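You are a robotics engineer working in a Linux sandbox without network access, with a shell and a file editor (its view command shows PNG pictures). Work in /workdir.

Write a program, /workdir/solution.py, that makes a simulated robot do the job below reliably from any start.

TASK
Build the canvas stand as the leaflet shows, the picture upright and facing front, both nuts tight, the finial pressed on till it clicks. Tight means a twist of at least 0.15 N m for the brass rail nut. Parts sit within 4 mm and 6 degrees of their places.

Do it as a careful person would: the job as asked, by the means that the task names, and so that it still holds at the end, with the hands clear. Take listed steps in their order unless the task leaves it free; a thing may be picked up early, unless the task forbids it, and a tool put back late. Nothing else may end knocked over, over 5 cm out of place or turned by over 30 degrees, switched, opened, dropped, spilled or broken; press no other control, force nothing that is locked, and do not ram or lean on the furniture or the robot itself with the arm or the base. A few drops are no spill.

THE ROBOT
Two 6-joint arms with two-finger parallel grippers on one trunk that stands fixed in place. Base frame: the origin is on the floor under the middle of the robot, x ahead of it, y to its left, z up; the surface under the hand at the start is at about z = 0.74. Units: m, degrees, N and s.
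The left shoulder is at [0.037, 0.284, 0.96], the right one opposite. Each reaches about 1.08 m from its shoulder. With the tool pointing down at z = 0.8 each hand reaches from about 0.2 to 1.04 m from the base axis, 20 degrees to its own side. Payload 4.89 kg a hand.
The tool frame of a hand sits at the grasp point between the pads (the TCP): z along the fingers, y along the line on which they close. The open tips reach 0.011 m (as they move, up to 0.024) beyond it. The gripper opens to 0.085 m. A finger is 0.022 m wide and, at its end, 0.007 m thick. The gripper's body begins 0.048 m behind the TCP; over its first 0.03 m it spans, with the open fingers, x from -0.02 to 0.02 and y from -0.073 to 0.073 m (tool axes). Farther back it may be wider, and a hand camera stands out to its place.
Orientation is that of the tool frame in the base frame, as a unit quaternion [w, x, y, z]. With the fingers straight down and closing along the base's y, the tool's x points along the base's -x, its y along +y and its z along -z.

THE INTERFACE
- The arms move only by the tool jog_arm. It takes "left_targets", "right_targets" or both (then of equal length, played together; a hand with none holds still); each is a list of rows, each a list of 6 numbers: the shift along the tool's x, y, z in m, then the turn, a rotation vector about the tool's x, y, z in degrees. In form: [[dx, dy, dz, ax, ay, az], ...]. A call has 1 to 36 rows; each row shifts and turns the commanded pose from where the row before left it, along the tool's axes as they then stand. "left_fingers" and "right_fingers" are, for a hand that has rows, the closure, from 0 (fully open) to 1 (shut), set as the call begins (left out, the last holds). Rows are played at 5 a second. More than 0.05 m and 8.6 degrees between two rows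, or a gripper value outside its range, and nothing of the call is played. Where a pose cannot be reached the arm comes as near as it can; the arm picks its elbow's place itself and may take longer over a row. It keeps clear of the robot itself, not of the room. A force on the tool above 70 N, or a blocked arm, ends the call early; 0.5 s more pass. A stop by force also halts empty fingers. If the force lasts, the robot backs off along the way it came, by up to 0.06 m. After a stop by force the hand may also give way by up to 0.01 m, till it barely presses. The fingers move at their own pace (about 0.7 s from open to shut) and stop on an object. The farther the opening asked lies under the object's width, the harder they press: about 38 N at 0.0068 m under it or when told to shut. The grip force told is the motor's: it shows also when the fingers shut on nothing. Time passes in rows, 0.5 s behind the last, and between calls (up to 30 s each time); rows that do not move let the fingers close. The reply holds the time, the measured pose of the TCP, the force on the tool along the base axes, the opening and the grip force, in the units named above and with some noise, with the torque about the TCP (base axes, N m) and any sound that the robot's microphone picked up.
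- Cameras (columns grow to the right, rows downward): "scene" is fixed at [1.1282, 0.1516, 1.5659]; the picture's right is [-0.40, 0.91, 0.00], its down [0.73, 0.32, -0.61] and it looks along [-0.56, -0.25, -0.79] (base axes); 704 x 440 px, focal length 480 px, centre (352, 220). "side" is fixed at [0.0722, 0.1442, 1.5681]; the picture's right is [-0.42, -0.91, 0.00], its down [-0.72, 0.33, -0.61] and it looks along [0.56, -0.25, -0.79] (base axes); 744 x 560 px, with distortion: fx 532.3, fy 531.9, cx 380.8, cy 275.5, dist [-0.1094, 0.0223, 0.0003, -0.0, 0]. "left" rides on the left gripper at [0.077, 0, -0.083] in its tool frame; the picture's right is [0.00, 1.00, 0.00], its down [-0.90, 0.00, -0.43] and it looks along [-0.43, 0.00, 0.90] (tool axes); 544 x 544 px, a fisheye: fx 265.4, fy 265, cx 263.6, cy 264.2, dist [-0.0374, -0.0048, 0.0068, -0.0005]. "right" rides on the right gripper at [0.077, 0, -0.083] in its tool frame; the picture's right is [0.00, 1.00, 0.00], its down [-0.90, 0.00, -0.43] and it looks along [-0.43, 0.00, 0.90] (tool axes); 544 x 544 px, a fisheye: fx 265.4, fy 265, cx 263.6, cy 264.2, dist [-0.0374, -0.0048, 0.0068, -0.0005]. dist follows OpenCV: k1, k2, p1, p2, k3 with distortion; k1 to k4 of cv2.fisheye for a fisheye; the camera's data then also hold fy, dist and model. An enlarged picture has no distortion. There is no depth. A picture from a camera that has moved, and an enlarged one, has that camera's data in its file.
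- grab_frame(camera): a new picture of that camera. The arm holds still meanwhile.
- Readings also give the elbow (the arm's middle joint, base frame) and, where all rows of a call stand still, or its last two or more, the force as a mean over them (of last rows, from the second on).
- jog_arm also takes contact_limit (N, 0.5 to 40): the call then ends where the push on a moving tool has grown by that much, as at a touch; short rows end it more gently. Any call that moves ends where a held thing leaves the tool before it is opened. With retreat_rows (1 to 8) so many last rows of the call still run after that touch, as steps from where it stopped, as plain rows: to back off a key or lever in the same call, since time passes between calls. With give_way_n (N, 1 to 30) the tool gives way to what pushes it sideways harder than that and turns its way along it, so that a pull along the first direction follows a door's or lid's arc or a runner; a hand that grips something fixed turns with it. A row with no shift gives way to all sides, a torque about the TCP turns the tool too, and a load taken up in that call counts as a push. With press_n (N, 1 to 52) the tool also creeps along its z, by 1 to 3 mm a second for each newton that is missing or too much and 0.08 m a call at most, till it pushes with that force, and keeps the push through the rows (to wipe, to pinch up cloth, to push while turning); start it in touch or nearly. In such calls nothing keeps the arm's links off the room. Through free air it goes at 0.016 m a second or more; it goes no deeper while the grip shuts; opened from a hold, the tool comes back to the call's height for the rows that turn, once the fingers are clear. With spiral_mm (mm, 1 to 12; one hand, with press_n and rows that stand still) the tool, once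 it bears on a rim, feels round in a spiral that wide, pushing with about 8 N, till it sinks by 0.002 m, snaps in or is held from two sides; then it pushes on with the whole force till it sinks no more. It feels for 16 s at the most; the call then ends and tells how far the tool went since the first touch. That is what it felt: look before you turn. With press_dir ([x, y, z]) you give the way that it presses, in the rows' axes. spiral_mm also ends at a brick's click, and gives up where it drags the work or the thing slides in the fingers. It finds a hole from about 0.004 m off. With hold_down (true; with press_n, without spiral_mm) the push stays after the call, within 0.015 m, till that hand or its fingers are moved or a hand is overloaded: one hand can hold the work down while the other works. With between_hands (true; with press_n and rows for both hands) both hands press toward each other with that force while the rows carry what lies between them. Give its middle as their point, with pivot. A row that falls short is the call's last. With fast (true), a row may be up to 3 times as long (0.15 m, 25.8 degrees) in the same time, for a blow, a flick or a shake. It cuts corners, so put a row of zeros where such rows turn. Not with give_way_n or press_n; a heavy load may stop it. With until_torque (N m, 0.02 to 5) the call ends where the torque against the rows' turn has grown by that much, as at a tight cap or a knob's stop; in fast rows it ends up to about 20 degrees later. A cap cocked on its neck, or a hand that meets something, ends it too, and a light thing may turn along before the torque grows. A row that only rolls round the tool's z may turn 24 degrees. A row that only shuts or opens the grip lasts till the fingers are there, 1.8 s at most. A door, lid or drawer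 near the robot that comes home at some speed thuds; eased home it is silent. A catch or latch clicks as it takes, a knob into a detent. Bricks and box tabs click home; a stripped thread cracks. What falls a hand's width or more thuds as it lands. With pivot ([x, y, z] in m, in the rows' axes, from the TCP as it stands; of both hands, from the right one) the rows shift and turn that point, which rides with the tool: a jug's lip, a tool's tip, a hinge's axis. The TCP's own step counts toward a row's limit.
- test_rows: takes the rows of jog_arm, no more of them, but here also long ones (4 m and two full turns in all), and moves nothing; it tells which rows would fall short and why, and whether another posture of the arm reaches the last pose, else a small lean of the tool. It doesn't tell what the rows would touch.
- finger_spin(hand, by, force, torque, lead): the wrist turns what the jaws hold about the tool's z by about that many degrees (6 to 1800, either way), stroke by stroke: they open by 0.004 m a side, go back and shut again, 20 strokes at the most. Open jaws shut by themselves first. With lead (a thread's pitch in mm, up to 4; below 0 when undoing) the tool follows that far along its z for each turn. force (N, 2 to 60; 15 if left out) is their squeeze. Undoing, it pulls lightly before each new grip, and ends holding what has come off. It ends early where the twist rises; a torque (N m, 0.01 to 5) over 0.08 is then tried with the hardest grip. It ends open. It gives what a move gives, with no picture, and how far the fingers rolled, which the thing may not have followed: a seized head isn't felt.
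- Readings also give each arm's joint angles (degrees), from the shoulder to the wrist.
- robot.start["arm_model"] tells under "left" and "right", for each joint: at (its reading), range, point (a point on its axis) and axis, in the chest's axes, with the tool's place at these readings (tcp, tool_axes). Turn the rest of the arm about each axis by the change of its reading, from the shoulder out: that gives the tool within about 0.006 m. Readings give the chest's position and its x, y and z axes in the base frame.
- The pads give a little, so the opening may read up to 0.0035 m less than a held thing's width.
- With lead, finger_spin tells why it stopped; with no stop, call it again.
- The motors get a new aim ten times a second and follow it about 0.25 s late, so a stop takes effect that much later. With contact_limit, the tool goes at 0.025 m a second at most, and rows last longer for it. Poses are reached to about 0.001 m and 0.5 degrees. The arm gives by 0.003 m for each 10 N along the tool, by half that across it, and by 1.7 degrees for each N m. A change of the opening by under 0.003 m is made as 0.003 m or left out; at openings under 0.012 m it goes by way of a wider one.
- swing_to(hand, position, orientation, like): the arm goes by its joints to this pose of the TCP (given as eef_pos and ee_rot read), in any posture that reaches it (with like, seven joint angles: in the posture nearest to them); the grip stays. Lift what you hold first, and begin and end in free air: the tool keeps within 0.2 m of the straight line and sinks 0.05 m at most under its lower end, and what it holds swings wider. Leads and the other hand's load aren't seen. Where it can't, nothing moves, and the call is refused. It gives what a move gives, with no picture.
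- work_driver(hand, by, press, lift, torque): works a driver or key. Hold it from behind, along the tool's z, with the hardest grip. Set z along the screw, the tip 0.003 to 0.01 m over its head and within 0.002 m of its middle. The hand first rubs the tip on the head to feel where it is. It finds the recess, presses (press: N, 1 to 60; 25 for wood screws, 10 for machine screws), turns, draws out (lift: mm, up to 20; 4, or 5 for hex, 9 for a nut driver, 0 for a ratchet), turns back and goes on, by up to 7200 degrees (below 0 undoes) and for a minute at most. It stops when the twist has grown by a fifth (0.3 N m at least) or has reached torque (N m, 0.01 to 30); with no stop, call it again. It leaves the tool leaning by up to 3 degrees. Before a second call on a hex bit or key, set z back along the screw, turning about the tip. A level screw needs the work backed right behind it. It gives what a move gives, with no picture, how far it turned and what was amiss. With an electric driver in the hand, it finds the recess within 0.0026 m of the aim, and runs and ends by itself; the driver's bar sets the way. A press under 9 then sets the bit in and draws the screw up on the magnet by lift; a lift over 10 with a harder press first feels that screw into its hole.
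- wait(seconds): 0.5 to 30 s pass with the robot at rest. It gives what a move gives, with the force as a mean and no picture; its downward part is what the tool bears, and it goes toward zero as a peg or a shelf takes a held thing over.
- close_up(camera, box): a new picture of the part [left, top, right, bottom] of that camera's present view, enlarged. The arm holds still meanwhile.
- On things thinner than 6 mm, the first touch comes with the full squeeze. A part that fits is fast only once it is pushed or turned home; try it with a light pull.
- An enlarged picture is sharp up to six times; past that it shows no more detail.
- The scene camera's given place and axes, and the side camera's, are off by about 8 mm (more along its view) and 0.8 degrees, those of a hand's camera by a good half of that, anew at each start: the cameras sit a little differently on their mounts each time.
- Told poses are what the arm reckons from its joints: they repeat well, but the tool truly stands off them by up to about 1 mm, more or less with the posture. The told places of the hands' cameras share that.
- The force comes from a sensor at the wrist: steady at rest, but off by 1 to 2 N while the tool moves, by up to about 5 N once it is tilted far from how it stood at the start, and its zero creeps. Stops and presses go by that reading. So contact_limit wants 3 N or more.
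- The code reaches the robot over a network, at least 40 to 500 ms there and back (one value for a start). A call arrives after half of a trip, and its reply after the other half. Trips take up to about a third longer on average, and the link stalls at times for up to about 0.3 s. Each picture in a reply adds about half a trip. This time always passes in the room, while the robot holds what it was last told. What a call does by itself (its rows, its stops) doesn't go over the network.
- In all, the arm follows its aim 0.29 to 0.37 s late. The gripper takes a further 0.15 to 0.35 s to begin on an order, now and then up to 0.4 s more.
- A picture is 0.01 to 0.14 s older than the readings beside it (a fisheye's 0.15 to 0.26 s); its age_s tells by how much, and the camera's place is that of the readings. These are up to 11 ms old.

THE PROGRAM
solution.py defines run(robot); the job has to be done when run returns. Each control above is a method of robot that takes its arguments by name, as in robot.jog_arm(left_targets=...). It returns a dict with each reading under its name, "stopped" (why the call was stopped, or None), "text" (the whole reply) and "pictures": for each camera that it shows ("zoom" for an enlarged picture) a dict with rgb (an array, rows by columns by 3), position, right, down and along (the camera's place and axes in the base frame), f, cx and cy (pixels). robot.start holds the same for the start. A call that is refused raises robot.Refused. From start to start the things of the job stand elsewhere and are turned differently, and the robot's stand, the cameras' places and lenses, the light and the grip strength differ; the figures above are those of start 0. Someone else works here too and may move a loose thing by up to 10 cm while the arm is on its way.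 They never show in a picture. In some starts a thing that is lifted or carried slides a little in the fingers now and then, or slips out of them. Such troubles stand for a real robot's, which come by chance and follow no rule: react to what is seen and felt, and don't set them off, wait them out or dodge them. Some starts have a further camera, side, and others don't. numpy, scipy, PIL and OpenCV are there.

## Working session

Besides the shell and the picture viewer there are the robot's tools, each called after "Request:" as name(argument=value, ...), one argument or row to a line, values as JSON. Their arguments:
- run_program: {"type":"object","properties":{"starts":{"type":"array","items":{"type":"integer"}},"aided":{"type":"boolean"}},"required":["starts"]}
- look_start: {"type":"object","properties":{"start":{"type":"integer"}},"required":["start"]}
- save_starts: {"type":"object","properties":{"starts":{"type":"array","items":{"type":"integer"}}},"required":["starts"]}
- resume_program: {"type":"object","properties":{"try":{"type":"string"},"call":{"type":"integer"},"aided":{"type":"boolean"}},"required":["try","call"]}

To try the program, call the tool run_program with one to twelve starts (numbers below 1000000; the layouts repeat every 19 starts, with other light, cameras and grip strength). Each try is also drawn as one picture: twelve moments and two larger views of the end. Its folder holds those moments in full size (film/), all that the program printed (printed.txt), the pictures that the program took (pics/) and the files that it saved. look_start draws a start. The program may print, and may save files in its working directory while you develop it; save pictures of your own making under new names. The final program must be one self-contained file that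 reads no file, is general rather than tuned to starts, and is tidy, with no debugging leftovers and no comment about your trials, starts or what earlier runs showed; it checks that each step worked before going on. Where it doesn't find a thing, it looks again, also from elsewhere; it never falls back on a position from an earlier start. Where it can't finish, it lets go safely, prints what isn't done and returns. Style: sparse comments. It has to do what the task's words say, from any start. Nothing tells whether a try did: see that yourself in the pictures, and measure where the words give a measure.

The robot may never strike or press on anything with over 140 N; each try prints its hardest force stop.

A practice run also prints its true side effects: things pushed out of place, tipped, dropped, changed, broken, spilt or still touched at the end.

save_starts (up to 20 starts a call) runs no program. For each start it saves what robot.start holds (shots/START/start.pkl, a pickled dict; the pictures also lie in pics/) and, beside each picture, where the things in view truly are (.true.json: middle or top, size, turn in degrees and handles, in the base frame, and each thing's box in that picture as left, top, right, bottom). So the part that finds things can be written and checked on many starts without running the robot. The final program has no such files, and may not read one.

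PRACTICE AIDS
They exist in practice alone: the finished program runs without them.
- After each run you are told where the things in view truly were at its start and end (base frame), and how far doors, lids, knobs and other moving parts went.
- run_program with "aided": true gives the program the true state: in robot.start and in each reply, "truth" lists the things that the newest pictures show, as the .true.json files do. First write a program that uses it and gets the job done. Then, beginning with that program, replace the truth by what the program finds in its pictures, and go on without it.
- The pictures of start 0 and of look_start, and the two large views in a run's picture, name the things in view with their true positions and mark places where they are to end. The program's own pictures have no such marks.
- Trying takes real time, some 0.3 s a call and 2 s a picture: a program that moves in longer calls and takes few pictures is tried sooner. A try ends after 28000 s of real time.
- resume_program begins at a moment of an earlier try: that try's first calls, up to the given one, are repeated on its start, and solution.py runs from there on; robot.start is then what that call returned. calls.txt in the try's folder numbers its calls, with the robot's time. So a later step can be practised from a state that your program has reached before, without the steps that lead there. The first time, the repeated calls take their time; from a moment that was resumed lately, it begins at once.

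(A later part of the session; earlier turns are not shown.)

```bash
cd /workdir; cat src/c_arm.py src/d_vision.py
```

```text
# The arms: kinematics, clearance, routes and moves

DOWN = np.diag([-1.0, 1, -1])
MOUNT = frame((76.8, 0, -83), heading(180, 64.5), -heading(0, 25.5))
JOINT_RANGE = np.array([[-55, 72], [-70, 105], [10, 158], [-58, 265], [12, 168], [-170, 170]])
JOINT_LEVER = np.array([12, 12, 8, 5, 5, 3])
LINK_RADII = np.array([62, 58, 62, 48, 42, 42, 42])


def gripper(width):
    """The hand's solids in the tool frame, the camera last."""
    w, tip, solids = width / 2, fingertip(width), []
    for s in (1, -1):
        solids += [box((-11, 11), (s * w, s * (w + 7)), (tip - 37.5, tip)),
                   box((-7.5, 7.5), (s * (w + 7), s * (w + 13.5)), (tip - 43, tip - 7))]
        root, heel, knee = (w + 7, tip - 43), (w + 26, tip - 49), (58, -65 - width / 4)
        for a, b, wide, thick in ((root, heel, 13.5, 7), (heel, knee, 13.5, 9), (knee, (30, -92), 13.5, 9),
                                  (root, (13, -80), 19.5, 7)):
            a, b = np.array([(0, s * a[0], a[1]), (0, s * b[0], b[1])])
            solids.append(box((-wide, wide), (-thick, thick), (-3, norm(b - a) + 3), frame(a, b - a, np.cross(b - a, X))))
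    return solids + [box((-21, 21), (-23, 23), (-88, -48)), box((-21, 21), (-44, 44), (-112, -71)),
                     rod(-205 * Z, -102 * Z, 40), box((-58, -25), (-19, 19), (-124, -82)),
                     box((28, 72), (-13, 13), (-130, -106)), box((65, 103), (-14, 14), (-117, -82))]


@lru_cache(64)
def gripper_balls(width):
    """Balls that fill the hand, with a reserve everywhere but at the fingers' ends."""
    return np.concatenate([s.balls() + [0, 0, 0, 3 * (s.T[2, 3] < -20)] for s in gripper(width)])


class Arm(Body):
    def __init__(self, cell, name, side):
        super().__init__(SAME)
        self.cell, self.name, self.side = cell, name, side
        self.lens = Body(MOUNT, self)
        self.fisheye = cell.robot.start['pictures'][name]
        self.held, self.grasp, self.trim = None, None, SAME
        self.base = np.array([60.0, 420 * side, 960])
        self.read(cell.robot.start)
        self.rest = np.array([-35.0, 0, 75, 75, 90, 0])

    def read(self, reply):
        w, x, y, z = reply[self.name + '_ee_rot']
        self.T = shift(*np.multiply(reply[self.name + '_eef_pos'], 1000))
        self.T[:3, :3] = Rotation.from_quat([x, y, z, w]).as_matrix()
        self.T = self.T @ self.trim
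        self.q = np.delete(reply[self.name + '_joint angles'], 2)
        self.width = reply[self.name + '_gripper_width'] * 1000
        self.squeeze = reply[self.name + '_grasp_force']
        self.force = np.array(reply[self.name + '_ft_force'])

    def posture(self, q):
        """The tool poses and the ends of the links for rows of joint angles."""
        q, s = np.atleast_2d(q), self.side
        pan = about(2, -s * q[:, 0])
        out = s * pan[:, :, 1]
        elbow = self.base + 425 * (pan @ about(1, q[:, 1]))[:, :, 2]
        wrist = elbow + 392 * (pan @ about(1, q[:, 1] + q[:, 2]))[:, :, 2]
        F = pan @ about(1, q[:, 1] + q[:, 2] - q[:, 3])
        knuckle = wrist - 134 * out
        hand = knuckle + 100 * F[:, :, 0]
        T = np.tile(SAME, (len(q), 1, 1))
        T[:, :3, :3] = F @ about(0, s * (q[:, 4] - 90)) @ about(2, s * q[:, 5]) @ DOWN
        z = T[:, :3, 2]
        T[:, :3, 3] = hand + 242 * z
        links = [(self.base - 165 * out, self.base + out), (self.base - 138 * out, elbow - 138 * out),
                 (elbow - 165 * out, elbow + 15 * out), (elbow, wrist), (wrist + 25 * out, knuckle),
                 (knuckle - 25 * F[:, :, 0], hand), (hand - 30 * z, hand + 40 * z)]
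        return T, np.moveaxis(np.array(links), 2, 0)

    def solve(self, T):
        """Rows of joint angles for tool poses, NaN where there are none."""
        T, s = np.reshape(T, (-1, 4, 4)), self.side
        hand = T[:, :3, 3] - 242 * T[:, :3, 2] - self.base
        with np.errstate(invalid='ignore'):
            pan = np.degrees(np.arctan2(hand[:, 1], hand[:, 0]) + np.arcsin(s * 134 / norm(hand[:, :2], axis=1)))
            back = about(2, -pan)
            R, hand = back @ T[:, :3, :3] @ DOWN, (back @ hand[:, :, None])[:, :, 0]
            pitch = np.arctan2(R[:, 0, 2], R[:, 2, 2])
            x, z = hand[:, 0] - 100 * np.cos(pitch), hand[:, 2] + 100 * np.sin(pitch)
            bend = np.arccos((x ** 2 + z ** 2 - 425 ** 2 - 392 ** 2) / (2 * 425 * 392))
            lean = np.arctan2(x, z) - np.arctan2(392 * np.sin(bend), 425 + 392 * np.cos(bend))
            q = np.c_[-s * pan, np.degrees(np.c_[lean, bend, lean + bend - pitch,
                                                 np.pi / 2 - s * np.arcsin(np.clip(R[:, 1, 2], -1, 1)),
                                                 s * np.arctan2(R[:, 1, 0], R[:, 1, 1])])]
            q[:, 3] = (q[:, 3] + 77) % 360 - 77
            q[~((q >= JOINT_RANGE[:, 0]) & (q <= JOINT_RANGE[:, 1])).all(1)] = np.nan
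        return q

    def solids(self, q=None, width=None):
        T, links = self.posture(self.q if q is None else q)
        rods = [rod(a - 0.7 * r * unit(b - a), b + 0.7 * r * unit(b - a), r) for (a, b), r in zip(links[0], LINK_RADII)]
        return rods + [s.at(self.T if q is None else T[0]) for s in gripper(self.width if width is None else width)]

    def bulk(self, q=None):
        """What the other arm has to keep out of."""
        load = self.held.solids(self.posture(self.q if q is None else q)[0][0] @ self.held.T) if self.held else []
        return [Solid(s.T, s.half + 22, s.round) for s in self.solids(q) + load]

    def outline(self):
        """Balls that fill the hand and what it holds."""
        balls = gripper_balls(round(self.width))
        if self.held:
            load = self.held.shape.balls
            return np.r_[balls, np.c_[carry(self.held.T, load[:, :3]), load[:, 3]]]
        return balls

    def room(self, q, balls, solids):
        """The gap to the solids, less a reserve for the links; far below zero for rows without a posture."""
        q = np.atleast_2d(q)
        gaps, ok = np.full(len(q), -99.0), np.isfinite(q).all(1)
        if not ok.any():
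            return gaps
        T, links = self.posture(q[ok])
        hand = balls[:, :3] @ T[:, :3, :3].transpose(0, 2, 1) + T[:, None, :3, 3]
        spots = [(k, t) for k, n in enumerate((0, 10, 5, 12, 6, 5, 4)) for t in np.linspace(0.2 * (k == 1), 1, n)]
        k, t = np.array(spots).T
        k = k.astype(int)
        arm = links[:, k, 0] + t[:, None] * (links[:, k, 1] - links[:, k, 0])
        gap = clearance(solids, np.concatenate([hand, arm], 1), np.r_[balls[:, 3], LINK_RADII[k] + 10])
        for k in range(4):
            a, d = links[:, k, :1], links[:, k, 1:] - links[:, k, :1]
            rel = hand[:, ::3] - a
            rel -= d * np.clip((rel * d).sum(2, keepdims=True) / (d * d).sum(2, keepdims=True), 0, 1)
            gap = np.minimum(gap, (norm(rel, axis=2) - balls[::3, 3]).min(1) - LINK_RADII[k] - 30)
        gaps[ok] = gap
        return gaps

    def effort(self, q):
        """Grows near the ends of the joints' ranges."""
        spare = np.minimum(q - JOINT_RANGE[:, 0], JOINT_RANGE[:, 1] - q)
        return (np.maximum(1 - spare / 18, 0) ** 2).sum(-1)

    def route(self, goal, margin=20):
        balls, solids = self.outline(), self.cell.obstacles(self.held) + self.cell.other(self).bulk()
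        ends = np.array([self.q, goal])
        slack = self.room(ends, balls, solids)

        def free(q):
            away = norm((q[:, None] - ends) * JOINT_LEVER, axis=2)
            return self.room(q, balls, solids) >= np.minimum((slack - 2 + 0.08 * away).min(1), margin)

        def between(a, b):
            return np.linspace(a, b, 2 + int(norm((b - a) * JOINT_LEVER) / 12))

        lifted = self.solve([moved(T, up * Z) @ shift(0, 0, -back) for T in self.posture(ends)[0]
                             for up in (0, 50, 130, 250) for back in (0, 60, 150) if up or back])
        rng = np.random.default_rng(0)
        for count in (0, 30, 150):
            mix = rng.dirichlet((0.6, 0.6, 0.6), count) @ np.r_[ends, [self.rest]]
            nodes = np.r_[lifted, [self.rest], np.clip(mix + rng.normal(0, 18, mix.shape), *JOINT_RANGE.T)]
            nodes = np.r_[ends, nodes[free(nodes)]]
            p = self.posture(nodes)[0][:, :3, 3]
            steps = np.abs(nodes[:, None] - nodes)
            cost = np.maximum(norm(p[:, None] - p, axis=2) / 42, steps.max(2) / 8) + steps.sum(2) / 60 + 1.5
            proven = set()
            for _ in range(60 + 2 * count):
                before = shortest_path(cost, indices=1, return_predecessors=True)[1]
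                if before[0] < 0:
                    break
                path = [0]
                while path[-1] != 1:
                    path.append(before[path[-1]])
                for i, j in zip(path, path[1:]):
                    if (i, j) not in proven and not free(between(nodes[i], nodes[j])).all():
                        cost[i, j] = cost[j, i] = 0
                        break
                    proven.add((i, j))
                else:
                    return [between(nodes[i], nodes[j]) for i, j in zip(path, path[1:])]
        raise Trouble('no free way for the %s arm' % self.name)

    def call(self, tool, **arguments):
        reply = self.cell.call(tool, **arguments)
        if self.held and (self.width < self.grasp.width - 4.5 or self.squeeze < 4):
            self.held.put(self.held.pose, self.cell.table)
            self.held = None
            raise Slipped('the part left the fingers')
        return reply

    def play(self, poses, **options):
        """Goes through the poses, a row each, and tells whether it was stopped."""
        rows = [(offset(a, b) * np.repeat([0.001, 1], 3)).tolist() for a, b in zip([self.T] + poses, poses)]
        return any(self.call('jog_arm', **{self.name + '_targets': rows[i:i + 36]}, **options)['stopped']
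                   for i in range(0, len(rows), 36))

    def line(self, goal, step=25, settle=0, **options):
        v = offset(self.T, goal)
        count = int(np.ceil(max(norm(v[:3]) / step, norm(v[3:]) / min(7, step / 2), 1)))
        return self.play([self.T @ twist(v * k / count) for k in range(1, count + 1)] + [goal] * settle, **options)

    def nudge(self, v, step=25, **options):
        return self.line(moved(self.T, v), step, **options)

    def travel(self, q, settle=2):
        for _ in range(3):
            if np.abs(self.q - q).max() < 1.5:
                return
            poses = [self.T]
            for leg in self.route(q):
                fine = self.posture(np.linspace(leg[0], leg[-1], 2 * len(leg)))[0]
                for T, ahead in zip(fine, fine[1:]):
                    v = offset(poses[-1], ahead)
                    if norm(v[:3]) > 46 or norm(v[3:]) > 8.3:
                        poses.append(T)
                poses += [fine[-1]] * 2
            self.play(poses[1:] + poses[-1:] * (settle - 1))
            if norm(self.force) > 17:
                reached = np.argmin([norm(offset(self.T, T)) for T in poses])
                self.line(poses[max(reached - 3, 0)])
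                raise Trouble('the %s arm met something on its way' % self.name)
        if np.abs(self.q - q).max() > 3:
            raise Trouble('the %s arm did not get where it was sent' % self.name)

    def window(self, points):
        """The box of the fisheye picture whose enlargement shows the points."""
        p = carry(inv(self.lens.pose), points)
        xy = np.clip(p[:, :2] / np.maximum(p[:, 2:], 0.3 * norm(p[:, :2], axis=1, keepdims=True)), -1.4, 1.4)
        half = np.clip(np.ptp(xy, axis=0).max() / 2, 0.18, 1.1)
        middle = np.clip((xy.min(0) + xy.max(0)) / 2, half - 1.4, 1.4 - half)
        corners, c = middle + half * np.array([[[-1, -1], [-1, 1], [1, -1], [1, 1]]]), self.fisheye
        K = np.array([[c['f'], 0, c['cx']], [0, c['fy'], c['cy']], [0, 0, 1]])
        u, v = cv2.fisheye.distortPoints(corners, K, np.array(c['dist'], float))[0].T
        edges = u[:2].max(), v[::2].max(), u[2:].min(), v[1::2].min()
        return [int(np.clip(e, 0, size)) for e, size in zip(edges, 2 * c['rgb'].shape[1::-1])]

    def fingers(self, width):
        closure = float(np.clip(1 - width / 85.5, 0, 1))
        self.call('jog_arm', **{self.name + '_targets': [[0] * 6], self.name + '_fingers': closure})
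# Vision: the parts' edges are matched to enlarged pictures of the hand cameras

COOL = -0.05
Match = namedtuple('Match', 'points across miss weight good')
Score = namedtuple('Score', 'share worst count')


def facing(edges, eye):
    """Which edge samples show from the eye, given in the part's frame; also for rows of eyes."""
    far = norm(eye - edges[:, :3].mean(0), axis=-1, keepdims=True)
    f1, f2 = (eye @ n.T - (n * edges[:, :3]).sum(1) for n in (edges[:, 6:9], edges[:, 9:12]))
    return np.where(edges[:, 12] > 0, (f1 > 0) != (f2 > 0), np.maximum(f1, f2) > 0.15 * far)


def hidden(eye, points, solids, grow):
    out = np.zeros(len(points), bool)
    if len(points):
        middle = points.mean(0)
        spread, ray = norm(points - middle, axis=1).max(), middle - eye
        for solid in solids:
            rel = solid.T[:3, 3] - eye
            if norm(rel - ray * np.clip(rel @ ray / (ray @ ray), 0, 1)) < spread + norm(solid.half) + 2:
                out |= solid.hides(eye, points, grow)
    return out


class View:
    def __init__(self, arm, picture, tools, hands):
        """tools maps each arm to its tool pose at that moment, and hands lists the robot's solids."""
        self.arm, self.tools, self.hands = arm, tools, hands
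        self.told = frame(np.multiply(picture['position'], 1000), picture['along'], picture['down']) @ inv(MOUNT)
        tools[arm].T = self.told
        self.f, self.centre = picture['f'], np.array([picture['cx'], picture['cy']]) - 0.5
        self.rgb = cv2.GaussianBlur(np.asarray(picture['rgb'], np.float32), (0, 0), 1.0)
        self.size = np.array(self.rgb.shape[1::-1])
        self.slopes = [cv2.Sobel(self.rgb, cv2.CV_32F, *d, scale=1 / 8) for d in ((1, 0), (0, 1))]
        self.faint = 0.8 + 2.2 * np.median(norm(self.slopes[0][::3, ::3], axis=2))

    @property
    def camera(self):
        return self.tools[self.arm].T @ self.arm.lens.T

    def project(self, points):
        p = carry(inv(self.camera), points)
        return self.centre + self.f * p[..., :2] / np.maximum(p[..., 2:], 1e-3)

    def inside(self, uv, border=0):
        return ((uv >= border) & (uv <= self.size - 1 - border)).all(-1)

    def sample(self, image, points, outside=0):
        uv = self.project(points)
        u, v = np.moveaxis(np.clip(uv + 0.5, 0, self.size - 1).astype(int), -1, 0)
        return np.where(self.inside(uv).T, image[v, u].T, outside).T

    def warmth(self):
        r, b = self.rgb[..., 0], self.rgb[..., 2]
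        return (r - b) / (r + b + 10)

    def visible(self, thing, around):
        T, eye = thing.chain(self.tools)[-1][1], self.camera[:3, 3]
        edges = thing.shape.edges[facing(thing.shape.edges, carry(inv(T), eye))]
        edges = edges[self.inside(self.project(carry(T, edges[:, :3])), 6)]
        points = carry(T, edges[:, :3])
        others = [s for t in around if t is not thing for s in t.solids(t.chain(self.tools)[-1][1])]
        return edges[~(hidden(eye, points, thing.solids(T), -0.6) | hidden(eye, points, others, 0.3)
                       | hidden(eye, points, self.hands, 1.5))]

    def match(self, T, edges, reach):
        """For each edge sample, the nearest like edge in the picture within reach."""
        points = carry(T, edges[:, :3])
        along = edges[:, 3:6] @ T[:3, :3].T
        across = unit(np.cross(points - self.camera[:3, 3], along))
        uv = self.project(points)
        tangent = unit(self.project(points + 0.1 * along) - uv)
        normal = tangent[:, ::-1] * [1, -1]
        scale = 10 * ((self.project(points + 0.1 * across) - uv) * normal).sum(1)
        span = np.maximum(reach * np.abs(scale), 2.5)[:, None]
        pitch = np.maximum(span / 16, 0.5)
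        steps = np.arange(-17, 18) * pitch
        grid = (uv[:, None] + steps[..., None] * normal[:, None]).astype(np.float32)
        gx, gy = (sum(cv2.remap(g, grid + k * tangent[:, None].astype(np.float32), None, cv2.INTER_LINEAR)
                      for k in (-1.5, 0, 1.5)) / 3 for g in self.slopes)
        nx, ny = normal.T[:, :, None, None]
        strength, skew = norm(gx * nx + gy * ny, axis=2), norm(gy * nx - gx * ny, axis=2)
        a, b, c = strength[:, :-2], strength[:, 1:-1], strength[:, 2:]
        steps = steps[:, 1:-1]
        peak = (b >= a) & (b > c) & (b > self.faint) & (b > 1.6 * skew[:, 1:-1]) & (np.abs(steps) <= span)
        appeal = peak * np.sqrt(np.minimum(b, 12 * self.faint)) * np.exp(-1.2 * (steps / span) ** 2)
        best = np.arange(len(edges)), appeal.argmax(1)
        a, b, c, found = a[best], b[best], c[best], peak[best]
        miss = (steps[best] + 0.5 * pitch[:, 0] * (a - c) / np.minimum(a - 2 * b + c, -1e-6)) * found / scale
        weight = found * np.minimum(b / (3 * self.faint), 1) / (0.3 ** 2 + (0.6 / scale) ** 2)
        return Match(points, across, miss, weight, found & (np.abs(miss) < np.hypot(0.5, 1.0 / scale)))

    def prepare(self, known):
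        """Maps the distance to the edges, by direction, that the known things don't account for."""
        gx, gy = self.slopes
        xx, yy, xy = (gx * gx).sum(2), (gy * gy).sum(2), (gx * gy).sum(2)
        angle, strength = 0.5 * np.arctan2(2 * xy, xx - yy), np.sqrt(np.hypot(xx - yy, 2 * xy))
        parts = [np.int16(40 * strength * f(angle)) for f in (np.cos, np.sin)]
        edges = cv2.Canny(*parts, 50 * self.faint, 80 * self.faint, L2gradient=True)
        self.covered, eye = np.zeros(edges.shape, np.uint8), self.camera[:3, 3]
        covers = list(self.hands)
        for thing in known:
            T = thing.chain(self.tools)[-1][1]
            covers += thing.solids(T)[thing.shape.name == 'foot':]
            shown = self.visible(thing, ())
            ends = [self.project(carry(T, shown[:, :3] + s * shown[:, 3:6])) for s in (-5, 5)]
            cv2.polylines(edges, list(np.stack(ends, 1).round().astype(np.int32)), False, 0, 5)
        for solid in covers:
            if ((solid.corners() - eye) @ self.camera[:3, 2]).min() > 8:
                corners = np.clip(self.project(solid.corners()), -9999, 9999).round().astype(np.int32)
                cv2.fillConvexPoly(self.covered, cv2.convexHull(corners), 1)
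        self.covered = cv2.dilate(self.covered, np.ones((3, 3))) > 0
        self.warm = cv2.dilate(np.uint8((self.warmth() > COOL) & ~self.covered), np.ones((3, 3)))
        sector = np.degrees(angle) + 90
        self.field = np.array([cv2.distanceTransform(
            np.uint8((edges == 0) | self.covered | (np.abs((sector - 22.5 * k + 90) % 180 - 90) > 20)), cv2.DIST_L2, 3)
            for k in range(8)])
        self.field[:, self.covered] = -1

    def rate(self, edges, poses, tolerance):
        """For each pose, about the share of the edges that the picture bears out."""
        edges, M = edges.astype(np.float32), (inv(self.camera) @ poses)[:, :3].astype(np.float32)
        p, t = M[:, :, :3] @ edges[:, :3].T + M[:, :, 3:], M[:, :, :3] @ edges[:, 3:6].T
        depth = np.maximum(p[:, 2], 1)
        x, y = p[:, 0] / depth, p[:, 1] / depth
        sector = np.rint(np.arctan2(t[:, 1] - y * t[:, 2], t[:, 0] - x * t[:, 2]) * (8 / np.pi)).astype(np.int32) % 8
        u, v = (np.rint(c + self.f * w).astype(np.int32) for c, w in zip(self.centre.tolist(), (x, y)))
        gap = self.field[sector, np.clip(v, 0, self.size[1] - 1), np.clip(u, 0, self.size[0] - 1)]
        unknown = (gap < 0) | (u < 0) | (v < 0) | (u >= self.size[0]) | (v >= self.size[1])
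        worth = np.where(unknown, 0.2, np.maximum(1 - gap * depth / (self.f * tolerance), 0))
        shown = facing(edges, -(M[:, None, :, 3] @ M[:, :, :3])[:, 0])
        return (worth * shown).sum(1) / (np.maximum(shown.sum(1), 0.7 * (edges[:, 12] == 0).sum()) + 1)

    def best(self, edges, poses, tolerance, keep):
        rating = np.concatenate([self.rate(edges, poses[i:i + 1000], tolerance) for i in range(0, len(poses), 1000)])
        order = np.argsort(-rating)[:keep]
        return poses[order], rating[order]

    def search(self, shape, rest, spots, pitch):
        """The likeliest poses, with their ratings, of a part that lies like rest on one of the spots."""
        upward = np.maximum(shape.edges[:, 6:9] @ rest[2, :3], shape.edges[:, 9:12] @ rest[2, :3])
        edges = shape.edges[(upward > 0.3) | (shape.edges[:, 12] > 0)]
        core = carry(rest, shape.balls[shape.balls[:, 3] > 0, :3])
        core = core[np.linspace(0, len(core) - 1, min(len(core), 12)).astype(int)]
        middle = carry(rest, shape.middle)
        spots = spots[self.inside(self.project(spots + middle))]
        steps = 1 if not shape.spins and abs(rest[2, 2]) > 0.99 else 4 * int(np.clip(shape.radius / pitch, 6, 45))
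        poses = []
        for yaw in np.arange(steps) * 360 / steps:
            R, places = turn(0, 0, yaw), spots
            if shape.warm:
                misses = np.zeros(len(places))
                for point in carry(R, core):
                    misses += 1 - self.sample(self.warm, places + point, 0.5)
                    keep = misses <= 0.25 * len(core)
                    places, misses = places[keep], misses[keep]
            if len(places):
                tried = moved(np.tile(R @ rest, (len(places), 1, 1)), places)
                poses.append(self.best(edges[:40 if shape.spins else 150], tried, 2 * pitch, 5000 // steps)[0])
        return list(zip(*self.best(edges, np.concatenate(poses), 1.3 * pitch, 300))) if poses else []


class Knob:
    """Lets a fit move a body about a pivot; sigma holds the likely shifts and turns along the pivot's axes."""

    def __init__(self, body, sigma, pivot=SAME, start=None):
        self.body, self.sigma, self.pivot = body, np.maximum(sigma, 1e-3), pivot
        self.start = body.T if start is None else start

    def value(self):
        return offset(self.start @ self.pivot, self.body.T @ self.pivot)

    def add(self, v):
        self.body.T = self.body.T @ self.pivot @ twist(v) @ inv(self.pivot)


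def lying(thing, play=8, lift=0.5, tilt=0.1):
    """The knob of a part on a level top."""
    T, middle = thing.T, carry(thing.T, thing.shape.middle)
    spin = 0 if not thing.shape.spins and abs(T[2, 2]) > 0.9 else np.degrees(play / thing.shape.radius)
    up = thing.up
    axis = np.cross(T[:3, :3] @ up, Z)
    level = shift(*middle[:2], thing.level) @ turn(*np.degrees(axis)) @ shift(*-middle) @ T
    return Knob(thing, [play, play, lift, tilt, tilt, spin], inv(T) @ shift(*middle), level)


def spot(views, knob, known, span=3):
    """The place of the knob's thing, roughly, where it may be too far off for a fit."""
    thing, rng = knob.body, np.random.default_rng(0)
    for view in views:
        view.prepare(known)
    edges, T = thing.shape.edges[:250], thing.T
    for scale, tolerance in ((span, 6), (span / 4, 3)):
        tried = T @ knob.pivot @ twist(rng.uniform(-scale, scale, (2000, 6)) * knob.sigma) @ inv(knob.pivot)
        parents = [thing.chain(v.tools)[-2][1] for v in views]
        T = tried[np.argmax(sum(v.rate(edges, P @ tried, tolerance) for v, P in zip(views, parents)))]
    return T


def fit(views, things, knobs, around, reaches=(4, 3, 2, 1.3, 0.9, 0.9)):
    """Turns the knobs till the things' edges lie on the pictures' edges, and scores each thing."""
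    columns = {k.body: (slice(6 * i, 6 * i + 6), k) for i, k in enumerate(knobs)}
    sigma = np.concatenate([k.sigma for k in knobs])
    for n, reach in enumerate(reaches):
        if n % 3 == 0:
            shown = [(v, t, v.visible(t, around)) for v in views for t in things]
        blocks = []
        for view, thing, edges in shown:
            if len(edges) < 3:
                continue
            m = view.match(thing.chain(view.tools)[-1][1], edges, reach)
            J = np.zeros((len(edges), len(sigma)))
            for sign, body in ((1, thing), (-1, view.arm.lens)):
                for link, T in body.chain(view.tools):
                    if link in columns:
                        F = T @ columns[link][1].pivot
                        spin = np.radians(np.cross(m.points - F[:3, 3], m.across))
                        J[:, columns[link][0]] += sign * np.c_[m.across @ F[:3, :3], spin @ F[:3, :3]]
            blocks.append((J, m.miss, m.weight, m.good, np.full(len(J), things.index(thing))))
        if not blocks:
            return {thing: Score(0, 0, 0) for thing in things}
        J, miss, weight, good, owner = map(np.concatenate, zip(*blocks))
        prior, change = np.concatenate([k.value() for k in knobs]), np.zeros(len(sigma))
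        for width in (0.7, 0.5, 0.4, 0.3, 0.3):
            w = weight / (1 + ((miss - J @ change) / (width * max(reach, 1.5))) ** 2) ** 2
            change = np.linalg.solve(J.T @ (J * w[:, None]) + np.diag(sigma ** -2), J.T @ (w * miss) - prior / sigma ** 2)
        for where, knob in columns.values():
            knob.add(change[where])
    scores = {}
    for i, thing in enumerate(things):
        mine, worst = owner == i, 1.0
        if thing in columns and (columns[thing][1].sigma > 1.4).any():
            where, knob = columns[thing]
            A = (J[mine, where] * knob.sigma / knob.sigma[:3].max())[:, knob.sigma > 1.4]
            worst = eigh(A[good[mine]].T @ A[good[mine]], A.T @ A + 0.3 * np.eye(A.shape[1]), eigvals_only=True)[0]
        scores[thing] = Score(good[mine].sum() / (mine.sum() + 8), worst, good[mine].sum())
    return scores
```

```bash
cd /workdir; cat src/e_cell.py src/f_plan.py
```

```text
# The work place: what is known to be where, and how it is found

ROBOT = [box((-150, 180), (-600, 600), (0, 790)), rod((0, 0, 700), (0, 0, 1800), 70), box((-900, -260), (-2000, 2000), (0, 3000))]
LOOSE = ('canvas', 'ledge', 'mast', 'rail', 'upright', 'upright', 'clamp', 'pot', 'nut', 'nut', 'finial', 'peg', 'peg')
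WORK_AREA = box((170, 1100), (-600, 500), (-1, 1))


def patch(centre, half):
    return np.array([centre + half * heading(a) for a in range(0, 360, 45)])


def grid(area, pitch):
    xs, ys = (np.arange(-h, h + 0.1, pitch) for h in area.half[:2])
    return carry(area.T, np.stack(np.meshgrid(xs, ys, [0.0]), -1).reshape(-1, 3))


def overhead(ways, tools):
    return 4 * (1 - ways[:, 2])


class Cell:
    def __init__(self, robot):
        self.robot = robot
        self.arms = [Arm(self, 'left', 1), Arm(self, 'right', -1)]
        self.table, self.things, self.foot, self.mat = Body(shift(0, 0, 740)), [], None, WORK_AREA
        self.slack = [3, 3, 3, 0.5, 0.5, 0.5]
        self.clutter = [box((200, 1600), (-1200, 1200), (0, 195)), box((330, 1600), (-1200, 1200), (0, 280))]

    def call(self, tool, **arguments):
        reply = getattr(self.robot, tool)(**arguments)
        for arm in self.arms:
            arm.read(reply)
        return reply

    def other(self, arm):
        return self.arms[arm is self.arms[0]]

    def top(self, sink=0):
        return box((-2000, 2000), (-2000, 2000), (-500, -sink), self.table.T)

    def standing(self, *skip):
        return (ROBOT + [s.at(self.table.T) for s in self.clutter]
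                + [s for t in self.things if t not in skip for s in t.solids()])

    def obstacles(self, *skip):
        return [self.top()] + self.standing(*skip)

    def look(self, *targets):
        """A picture for each pair of an arm and points."""
        tools, views = {arm: Body(arm.T) for arm in self.arms}, []
        for arm, points in targets:
            picture = self.robot.close_up(camera=arm.name, box=arm.window(points))['pictures']['zoom']
            views.append(View(arm, picture, tools, arm.solids()[7:-2] + self.other(arm).solids()))
            arm.trim, arm.T = arm.trim @ inv(arm.T) @ tools[arm].T, tools[arm].T
        return views

    def vantage(self, arms, points, ranges, wish, ignore=(), beside=(), aim=14):
        """The arm and the posture from which a camera sees the points best.

        wish prices the directions and tool poses; beside lists postures of the other arm, which else is at rest.
        """
        az, el, roll, far = np.array(list(itertools.product(
            range(0, 360, 20), (10, 22, 35, 50, 65, 78, 89), range(0, 360, 30), ranges))).T
        ahead = about(2, az) @ about(1, -90 - el)
        ways, cameras = -ahead[:, :, 2], np.tile(SAME, (len(az), 1, 1))
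        cameras[:, :3, :3] = ahead @ about(2, roll) @ turn(-aim, 0, 0)[:3, :3]
        cameras[:, :3, 3] = points.mean(0) + far[:, None] * ways
        screens = [s for t in self.things if t not in ignore for s in t.solids()]
        found = []
        for arm in arms:
            tools = cameras @ inv(arm.lens.T)
            q, other = arm.solve(tools), self.other(arm)
            postures = list(beside) or [other.rest]
            cost = wish(ways, tools) + arm.effort(q) + np.abs(q - arm.q).max(1) / 150 + np.abs(far / ranges[0] - 1)
            order = np.argsort(cost)[:min(np.isfinite(cost).sum(), 1200)]
            balls, solids, here = arm.outline(), self.obstacles() + [s for p in postures for s in other.bulk(p)], []
            hiding = screens + other.solids(postures[0])
            for batch in np.array_split(order, len(order) // 60 + 1):
                for i in batch[arm.room(q[batch], balls, solids) > 24]:
                    if not here or cost[i] < min(here)[0]:
                        here.append((cost[i] + 4 * hidden(cameras[i, :3, 3], points, hiding, 1).mean(), i))
                if here and cost[batch[-1]] >= min(here)[0]:
                    break
            found += [(c, arm, q[i]) for c, i in sorted(here)[:1]]
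        if not found:
            raise Trouble('no place to look from')
        return min(found, key=lambda f: f[0])[1:]

    def make_way(self, arm, postures):
        """Sends the other arm to rest if it is near any of the arm's postures."""
        other = self.other(arm)
        if arm.room(postures, arm.outline(), other.bulk()).min() < 20:
            other.travel(other.rest)

    def go(self, arm, q, settle=2):
        self.make_way(arm, q)
        try:
            arm.travel(q, settle)
        except Slipped:
            raise
        except Trouble:
            self.other(arm).travel(self.other(arm).rest)
            arm.travel(q, settle)

    def inspect(self, points, ranges, wish=overhead, arms=None, **options):
        arm, q = self.vantage(arms or [a for a in self.arms if not a.held], points, ranges, wish, **options)
        self.go(arm, q, 3)
        return self.look((arm, points))[0]

    def locate(self, shape, views, area, known, rests=None, pitch=4):
        """The best match for a part in the views, as a thing with its score."""
        spots, rated, solids = grid(area.at(self.table.T), pitch), [], [s for t in known for s in t.solids()]
        for view in views:
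            view.prepare(known)
            for rest in rests or shape.rests[:1]:
                rated += view.search(shape, rest, spots, pitch)
        tried, results = [], []
        for pose, _ in sorted(rated, key=lambda r: -r[1]):
            marks = carry(pose, [shape.middle + shape.radius / 3 * e for e in (Z, -Z, Y)[:2 + (shape.spins == 1)]])
            if any(norm(marks - m, axis=1).max() < 3 * pitch for m in tried):
                continue
            tried.append(marks)
            if clearance(solids, carry(pose, shape.balls[None, :, :3]), shape.balls[:, 3])[0] < -2 * pitch:
                continue
            thing = Thing(shape, inv(self.table.T) @ pose, self.table)
            near = [v for v in views if v.inside(v.project(thing.middle), 10)]
            slack = [Knob(v.tools[v.arm], self.slack, start=v.told) for v in near]
            score = fit(near, [thing], [lying(thing)] + slack, known, pitch * np.array([1.2, 0.8, 0.5, 0.3, 0.25]))[thing]
            for knob in slack:
                knob.body.T = knob.start
            results.append((thing, score))
            if len(results) == 6:
                break
        return max(results, key=lambda r: r[1].share + 1.5 * min(r[1].worst, 0.4), default=(None, Score(0, 0, 0)))

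    def find_landmarks(self):
        for x, y in ((620, -60), (500, -250), (750, -200), (500, 200), (800, 200)):
            view = self.inspect(patch(np.array([x, y, 740]), 400), (640, 580, 700), aim=18)
            foot, score = self.locate(SHAPES['foot'], [view], WORK_AREA, [], pitch=6)
            if score.share < 0.55:
                continue
            view = self.inspect(patch(foot.middle, 620), (640, 580, 700), aim=18)
            near = box((-300, 300), (-300, 300), (-1, 1), shift(*foot.T[:3, 3]))
            leaflet, score = self.locate(SHAPES['leaflet'], [view], near, [foot], pitch=8)
            if score.share > 0.45 and score.worst > 0.3 and score.count > 90:
                self.foot, self.things = foot, [foot, leaflet]
                self.clutter[1] = box((-230, 300), (110, 350), (0, 270), leaflet.T)
                return view
        raise Trouble('the foot and the leaflet were not found')

    def calibrate(self):
        """Finds how the hand cameras sit, and the table's height, from views of the foot."""
        foot, views, knobs = self.foot, [], []
        points = carry(foot.pose, foot.shape.corners)
        for arm in self.arms:
            before = []
            for height in (1, 1, 0.7, 0.7, 0.7):
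                def wish(ways, tools):
                    alike = [np.exp(((tools[:, :3, :3] * T[:3, :3]).sum((1, 2)) - 3) / 1.2) for T in before]
                    return 6 * np.abs(ways[:, 2] - height) + 4 * sum(alike)

                view = self.inspect(points, (330, 400, 470), wish, [arm], ignore=[foot])
                before.append(arm.T)
                knob = Knob(view.tools[arm], [6, 6, 6, 0.5, 0.5, 0.5])
                seen = foot.parent.pose @ spot([view], Knob(foot, [8, 8, 0, 0, 0, 0.7]), [])
                view.tools[arm].T = foot.pose @ inv(seen) @ view.tools[arm].T
                if fit([view], [foot], [knob], self.things, (6, 4, 3, 2, 1.3, 1))[foot].share > 0.5:
                    views.append(view)
                    knobs.append(knob)
            if sum(v.arm is arm for v in views) < 3:
                raise Trouble('the %s camera could not be calibrated' % arm.name)
        self.slack = np.array([0.5, 0.5, 0.5, 0.06, 0.06, 0.06])
        for knob in knobs:
            knob.sigma = self.slack
        knobs += [Knob(arm.lens, [4, 4, 4, 0.5, 0.5, 0.5]) for arm in self.arms]
        knobs += [Knob(self.table, [0, 0, 3, 0, 0, 0]), lying(foot, 10, 0, 0)]
        fit(views, [foot], knobs, self.things, (2, 2, 1.5, 1, 1, 0.9))

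    def find_mat(self, view):
        """The blue mat round the foot. Off it, the table is taken to be cluttered."""
        pitch, area = 5, box((100, 1200), (-650, 550), (-1, 1))
        points = grid(area.at(self.table.T), pitch).reshape(-1, int(2 * area.half[0] / pitch) + 1, 3)
        r, g, b = np.moveaxis(view.rgb, 2, 0)
        blue = np.uint8(view.sample((view.warmth() < COOL) & (g > r + 0.2 * (b - r)) & (b > g), points))
        blue = cv2.morphologyEx(blue, cv2.MORPH_OPEN, np.ones((3, 3)))
        count, labels = cv2.connectedComponents(cv2.dilate(blue | (self.foot.solids()[0].distance(points) < 9), np.ones((9, 9))))
        nearest = norm(points - self.foot.middle, axis=2).argmin()
        T = self.things[1].T
        inside = carry(inv(T), points[(labels == labels.flat[nearest]) & (blue > 0)])
        inside = np.r_[inside, carry(inv(T) @ self.foot.T, self.foot.shape.corners)]
        (x0, y0, _), (x1, y1, _) = np.percentile(inside, (0.1, 99.9), 0)
        self.mat = box((x0, x1), (y0, min(y1, -96)), (-1, 1), T)

    def missing(self):
        names = list(LOOSE)
        for thing in self.things:
            if thing.shape.name in names:
                names.remove(thing.shape.name)
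        return names

    def gather(self, views, area, tumbled=False):
        """Adds the missing parts that the views show."""
        failed = set()
        for name in self.missing():
            if name in failed:
                continue
            shape = SHAPES[name]
            thing, score = self.locate(shape, views, area, self.things, shape.rests if tumbled else None)
            if score.share > 0.55 and score.worst > 0.3 and score.count > 20:
                self.things.append(thing)
                if name == 'canvas' and not any(t.shape.name == 'block' for t in self.things):
                    self.things.append(Thing(SHAPES['block'], thing.T @ shift(0, 0, -8), self.table))
            else:
                failed.add(name)

    def sweep(self, tumbled=False):
        """Looks over the whole mat for the missing parts, from above and then from the sides."""
        area = Solid(self.mat.T, self.mat.half + [70, 30, 0], False)
        count = int(area.half[0] // 130) + 1
        for way, half in ((Z, 225), (heading(90, 55), 260), (heading(180, 60), 260), (heading(45, 70), 200)):
            if self.missing():
                self.gather([self.inspect(patch(carry(self.table.T @ area.T, (x, 0, 0)), half), (470, 420, 530),
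                                          lambda ways, tools: 4 * (1 - ways @ way), aim=18)
                             for x in np.linspace(-1, 1, count) * (area.half[0] - 170)], area, tumbled or way is not Z)

    def survey(self):
        for arm in self.arms:
            arm.nudge(max(1130 - arm.T[2, 3], 0) * Z, 45)
        overview = self.find_landmarks()
        self.calibrate()
        leaflet = self.things[1]
        fit([overview], [leaflet], [lying(leaflet)], self.things, (12, 8, 5, 3, 2))
        self.find_mat(overview)
        canvas, score = self.locate(SHAPES['canvas'], [overview], self.mat, self.things)
        if score.share > 0.5:
            self.things += [canvas, Thing(SHAPES['block'], canvas.T @ shift(0, 0, -8), self.table)]
        self.sweep()
        self.fence()

    def fence(self):
        """Off the mat there may be other work: low near it, and tall farther out."""
        (x, y, _), T = self.mat.half + [60, 30, 0], self.mat.T
        self.clutter[:1] = [box((-x - 600, -x), (-900, 900), (0, 70), T), box((x, x + 600), (-900, 900), (0, 70), T),
                            box((-900, 900), (y, y + 900), (0, 110), T), box((-x - 900, -x - 130), (-900, 900), (0, 270), T)]
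# Where the parts belong, and how the hands can get them there

HOVER, OPENING, SKEWS = 22, 8, (0, 9, -9)
Move = namedtuple('Move', 'cost arm part spin grip skew stop')


def skewed(tools, widths, skew):
    """The tool poses leant sideways, which reaches farther; the fingers square the part as they shut."""
    tips = tools[:, :3, 3] + 22 * tools[:, :3, 2]
    R = twist(np.c_[0 * tips, skew * np.cross(Z, tools[:, :3, 1])])
    return moved(R @ moved(tools, -tips), tips + np.outer(widths / 2 + 11, Z) * abs(np.radians(skew)))


class Seat:
    """A part's place on the foot.

    The part goes in along way, in its own axes, and meets a rim at each of the distances from home in rims.
    anchors pairs the seats that guide it with points at which they do; play is how it may sit, as for a knob.
    It is pushed with touch (N) on its way in, and with push at the end.
    """

    def __init__(self, foot, name, nominal, rims, anchors=(), way=-Z, play=(1, 1, 1, 1.5, 1.5, 1.5), touch=6, push=10):
        self.foot, self.shape, self.nominal, self.rims, self.anchors = foot, SHAPES[name], nominal, rims, anchors
        self.way, self.play, self.touch, self.push, self.part = way, np.array(play, float), touch, push, None
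        self.tips = [(-SPAN, 0, 0), (SPAN, 0, 0)] if name in ('ledge', 'rail') else [(0, 0, 37 * (name == 'peg'))]

    @property
    def pose(self):
        nominal = self.foot.pose @ self.nominal
        rows, misses = [0.01 * np.eye(6)], [np.zeros(6)]
        for guide, point in self.anchors:
            stray = inv(nominal) @ guide.part.pose @ inv(guide.nominal) @ self.nominal if guide else SAME
            rows.append(np.c_[np.eye(3), np.radians(np.cross(np.eye(3), point)).T])
            misses.append(carry(stray, point) - point)
        return nominal @ twist(np.linalg.lstsq(np.concatenate(rows), np.concatenate(misses), rcond=None)[0])

    @property
    def inward(self):
        return self.pose[:3, :3] @ self.way

    def before(self, distance):
        return moved(self.pose, -distance * self.inward)

    @property
    def hover(self):
        """Where the part waits to be measured. The canvas keeps off the rail that it will lean on."""
        return self.before(self.rims[0] + HOVER) @ shift(0, -18 * (self.shape.name == 'canvas'), 0)

    def distance(self, part):
        return (self.pose[:3, 3] - part.pose[:3, 3]) @ self.inward

    def knob(self, scale=1):
        return Knob(self.part, scale * self.play, start=inv(self.part.parent.pose) @ self.pose)


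def leaflet_steps(foot):
    """The seats in the leaflet's order."""
    def level(x, y, z):
        return BEAM @ shift(x, y, z - MORTISE)

    def along(guide, *heights, x=0):
        return [(guide, (x + dx, 0, z)) for z in heights for dx in (-5, 5)]

    sides, standing = (-SPAN, SPAN), (0.25, 0.25, 0.6, 0.6, 0.6, 0.6)
    uprights = [Seat(foot, 'upright', level(x, 0, 0), [MORTISE], play=standing) for x in sides]
    pegs = [Seat(foot, 'peg', u.nominal @ frame((0, -25, PEG_LEVEL), Y, Z), [19], along(u, 18, 32), Z,
                 (0.4, 0.4, 1, 1.5, 1.5, 0), 3, 3) for u in uprights]
    ledge, rail = (Seat(foot, name, level(0, 0, z), rims, [a for u, x in zip(uprights, sides) for a in along(u, 0, rims[-1], x=x)],
                        touch=touch, push=touch)
                   for name, z, rims, touch in (('ledge', LEDGE_LEVEL, [150, 125], 4), ('rail', RAIL_LEVEL, [25], 6)))
    nuts = [Seat(foot, 'nut', level(x, 0, RAIL_LEVEL + 14), [11], along(u, -50, 11), play=(0.4, 0.4, 1, 1, 1, 0), touch=4, push=4)
            for u, x in zip(uprights, sides)]
    mast = Seat(foot, 'mast', level(0, 0, 0), [RAIL_LEVEL + 14, LEDGE_LEVEL + 16, MORTISE],
                along(None, MORTISE) + along(rail, RAIL_LEVEL + 7), play=standing, push=15)
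    canvas = Seat(foot, 'canvas', level(0, -23.5, LEDGE_LEVEL + 16), [8], along(ledge, 0) + along(rail, 116),
                  play=(2, 2, 1, 1.5, 1, 1.5), touch=4, push=3)
    clamp = Seat(foot, 'clamp', level(0, 0, CLAMP_LEVEL), [42, 31.5], along(mast, 0, 31.5), touch=4, push=4)
    pot = Seat(foot, 'pot', shift(0, -56.1, PLATE), [8], play=(1.5, 1.5, 1, 1, 1, 0), touch=4, push=3)
    finial = Seat(foot, 'finial', level(0, 0, MAST_LEVEL), [10.5], along(mast, -50, 10), play=(0.4, 0.4, 1, 1.5, 1.5, 0), push=25)
    return uprights + pegs + [ledge, rail] + nuts + [mast, canvas, clamp, pot, finial]


class Planner(Cell):
    def access(self, arm, part, tools, widths, out, reach):
        """The cost of each tool pose on the part: open fingers come along the tool, shut ones go along out."""
        stops = [(moved(tools, d * out), 0) for d in np.linspace(0, reach, 2 + int(reach // 30))]
        stops += [(tools @ shift(0, 0, -d), OPENING) for d in (0, 20, 45, 70)]
        q = arm.solve(np.array([T for T, _ in stops])).reshape(len(stops), -1, 6)
        cost = np.where(np.abs(q - q[0]).max((0, 2)) < 60, arm.effort(q).max(0), np.inf)
        other, gaps = self.other(arm), np.full(len(tools), 30.0)
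        solids = self.standing(part) + other.bulk(other.rest)[:7]
        for width in set(widths):
            balls = gripper_balls(width)
            lowest = (tools[:, 2, :3] @ balls[:, :3].T - balls[:, 3]).min(1) + tools[:, 2, 3] - self.table.T[2, 3]
            cost[(widths == width) & (lowest < 0)] = np.inf
            for k, (_, extra) in enumerate(stops):
                alive = np.flatnonzero((widths == width) & np.isfinite(cost) & (gaps > 1))
                if len(alive):
                    gaps[alive] = np.minimum(gaps[alive], arm.room(q[k, alive], gripper_balls(width + extra), solids + [self.top(12)]))
        return np.where(gaps > 1, cost + 3 / np.maximum(gaps, 1), np.inf)

    def holds(self, arm, part, poses, grips, out=Z, reach=50, skew=0):
        """The costs of the grips, a row for each of the part's poses."""
        tools = (np.array(poses)[:, None] @ np.array([g.T for g in grips])).reshape(-1, 4, 4)
        widths = np.tile([g.width for g in grips], len(poses))
        _, first, back = np.unique(np.c_[tools.reshape(-1, 16), widths].round(2) + 0.0, True, True, axis=0)
        costs = self.access(arm, part, skewed(tools[first], widths[first], skew), widths[first], out, reach)
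        return costs[back].reshape(len(poses), -1) + abs(skew) / 3

    def stops(self, part):
        """Poses in which the part can be laid down on the mat, the roomiest first."""
        shape, rng = part.shape, np.random.default_rng(0)
        places = grid(Solid(self.table.T @ self.mat.T, self.mat.half - [20, 20, 0], False), 15)
        count = 3000
        poses = moved(twist(np.pad(rng.uniform(0, 360, (count, 1)), ((0, 0), (5, 0)))) @ rng.choice(shape.rests[:shape.firm], count),
                      rng.choice(places, count) * [1, 1, 0] + self.table.T[:3, 3])
        points = shape.balls[:, :3] @ poses[:, :3, :3].transpose(0, 2, 1) + poses[:, None, :3, 3]
        mat = Solid(self.table.T @ self.mat.T, self.mat.half + [0, 0, 500], False)
        gaps = np.minimum(clearance(self.standing(part), points, shape.balls[:, 3], 50), 15 - mat.distance(points).max(1))
        return poses[np.argsort(-gaps - rng.uniform(0, 15, count))][np.sort(-gaps) < -12]

    def plan(self, seat, parts, shunned):
        """The next move toward the seat: straight there, or to a stop from where a better grip is to be had."""
        shape, grips = seat.shape, seat.shape.grips
        steps = shape.spins or 24
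        spins = [turn(0, 0, 360 * k / steps) for k in range(steps)]
        prices = {arm: np.array([g.cost + shunned.count((arm, id(g))) for g in grips]) for arm in self.arms}
        askew = np.array([np.inf if shape.name in ('nut', 'finial') and g.T[2, 2] > -0.99 else 0 for g in grips])
        ends = {arm: prices[arm] + askew + self.holds(arm, None, [seat.pose], grips, -seat.inward, seat.rims[0] + HOVER)[0]
                for arm in self.arms}

        def cheapest(part, poses, others, skew=0):
            """For each pose, the cheapest grip there, counting each arm's costs for the grips elsewhere."""
            best = [Move(np.inf, *[None] * 6)] * len(poses)
            for arm, other in others.items():
                usable = np.flatnonzero(np.isfinite(other))
                if len(usable):
                    costs = self.holds(arm, part, [T @ s for T in poses for s in spins], [grips[i] for i in usable], skew=skew)
                    for n, table in enumerate(costs.reshape(len(poses), steps, -1) + other[usable]):
                        k, i = np.unravel_index(table.argmin(), table.shape)
                        if table[k, i] < best[n].cost:
                            best[n] = Move(table[k, i], arm, part, spins[k], grips[usable[i]], skew, None)
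            return best

        best = min((cheapest(part, [part.pose], ends, skew)[0] for part in parts for skew in SKEWS), key=lambda m: m.cost)
        for part in parts:
            if best.cost < 4:
                break
            starts = {arm: np.concatenate([self.holds(arm, part, [part.pose], grips, skew=s) for s in SKEWS]) for arm in self.arms}
            firsts = {arm: starts[arm].min(0) + 0.3 * prices[arm] for arm in self.arms}
            stops = self.stops(part) if np.isfinite(list(firsts.values())).any() else []
            for n in range(0, min(len(stops), 400), 20):
                if n >= 60 and best.arm:
                    break
                batch = stops[n:n + 20]
                for stop, there, on in zip(batch, cheapest(part, batch, firsts), cheapest(part, batch, ends)):
                    if there.cost + on.cost + 2 < best.cost:
                        column = [g is there.grip for g in grips].index(True)
                        best = there._replace(cost=there.cost + on.cost + 2, spin=SAME, stop=stop @ there.spin,
                                              skew=SKEWS[starts[there.arm][:, column].argmin()])
        if not best.arm:
            raise Trouble('no grip gets the %s to its place' % shape.name)
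        return best
```

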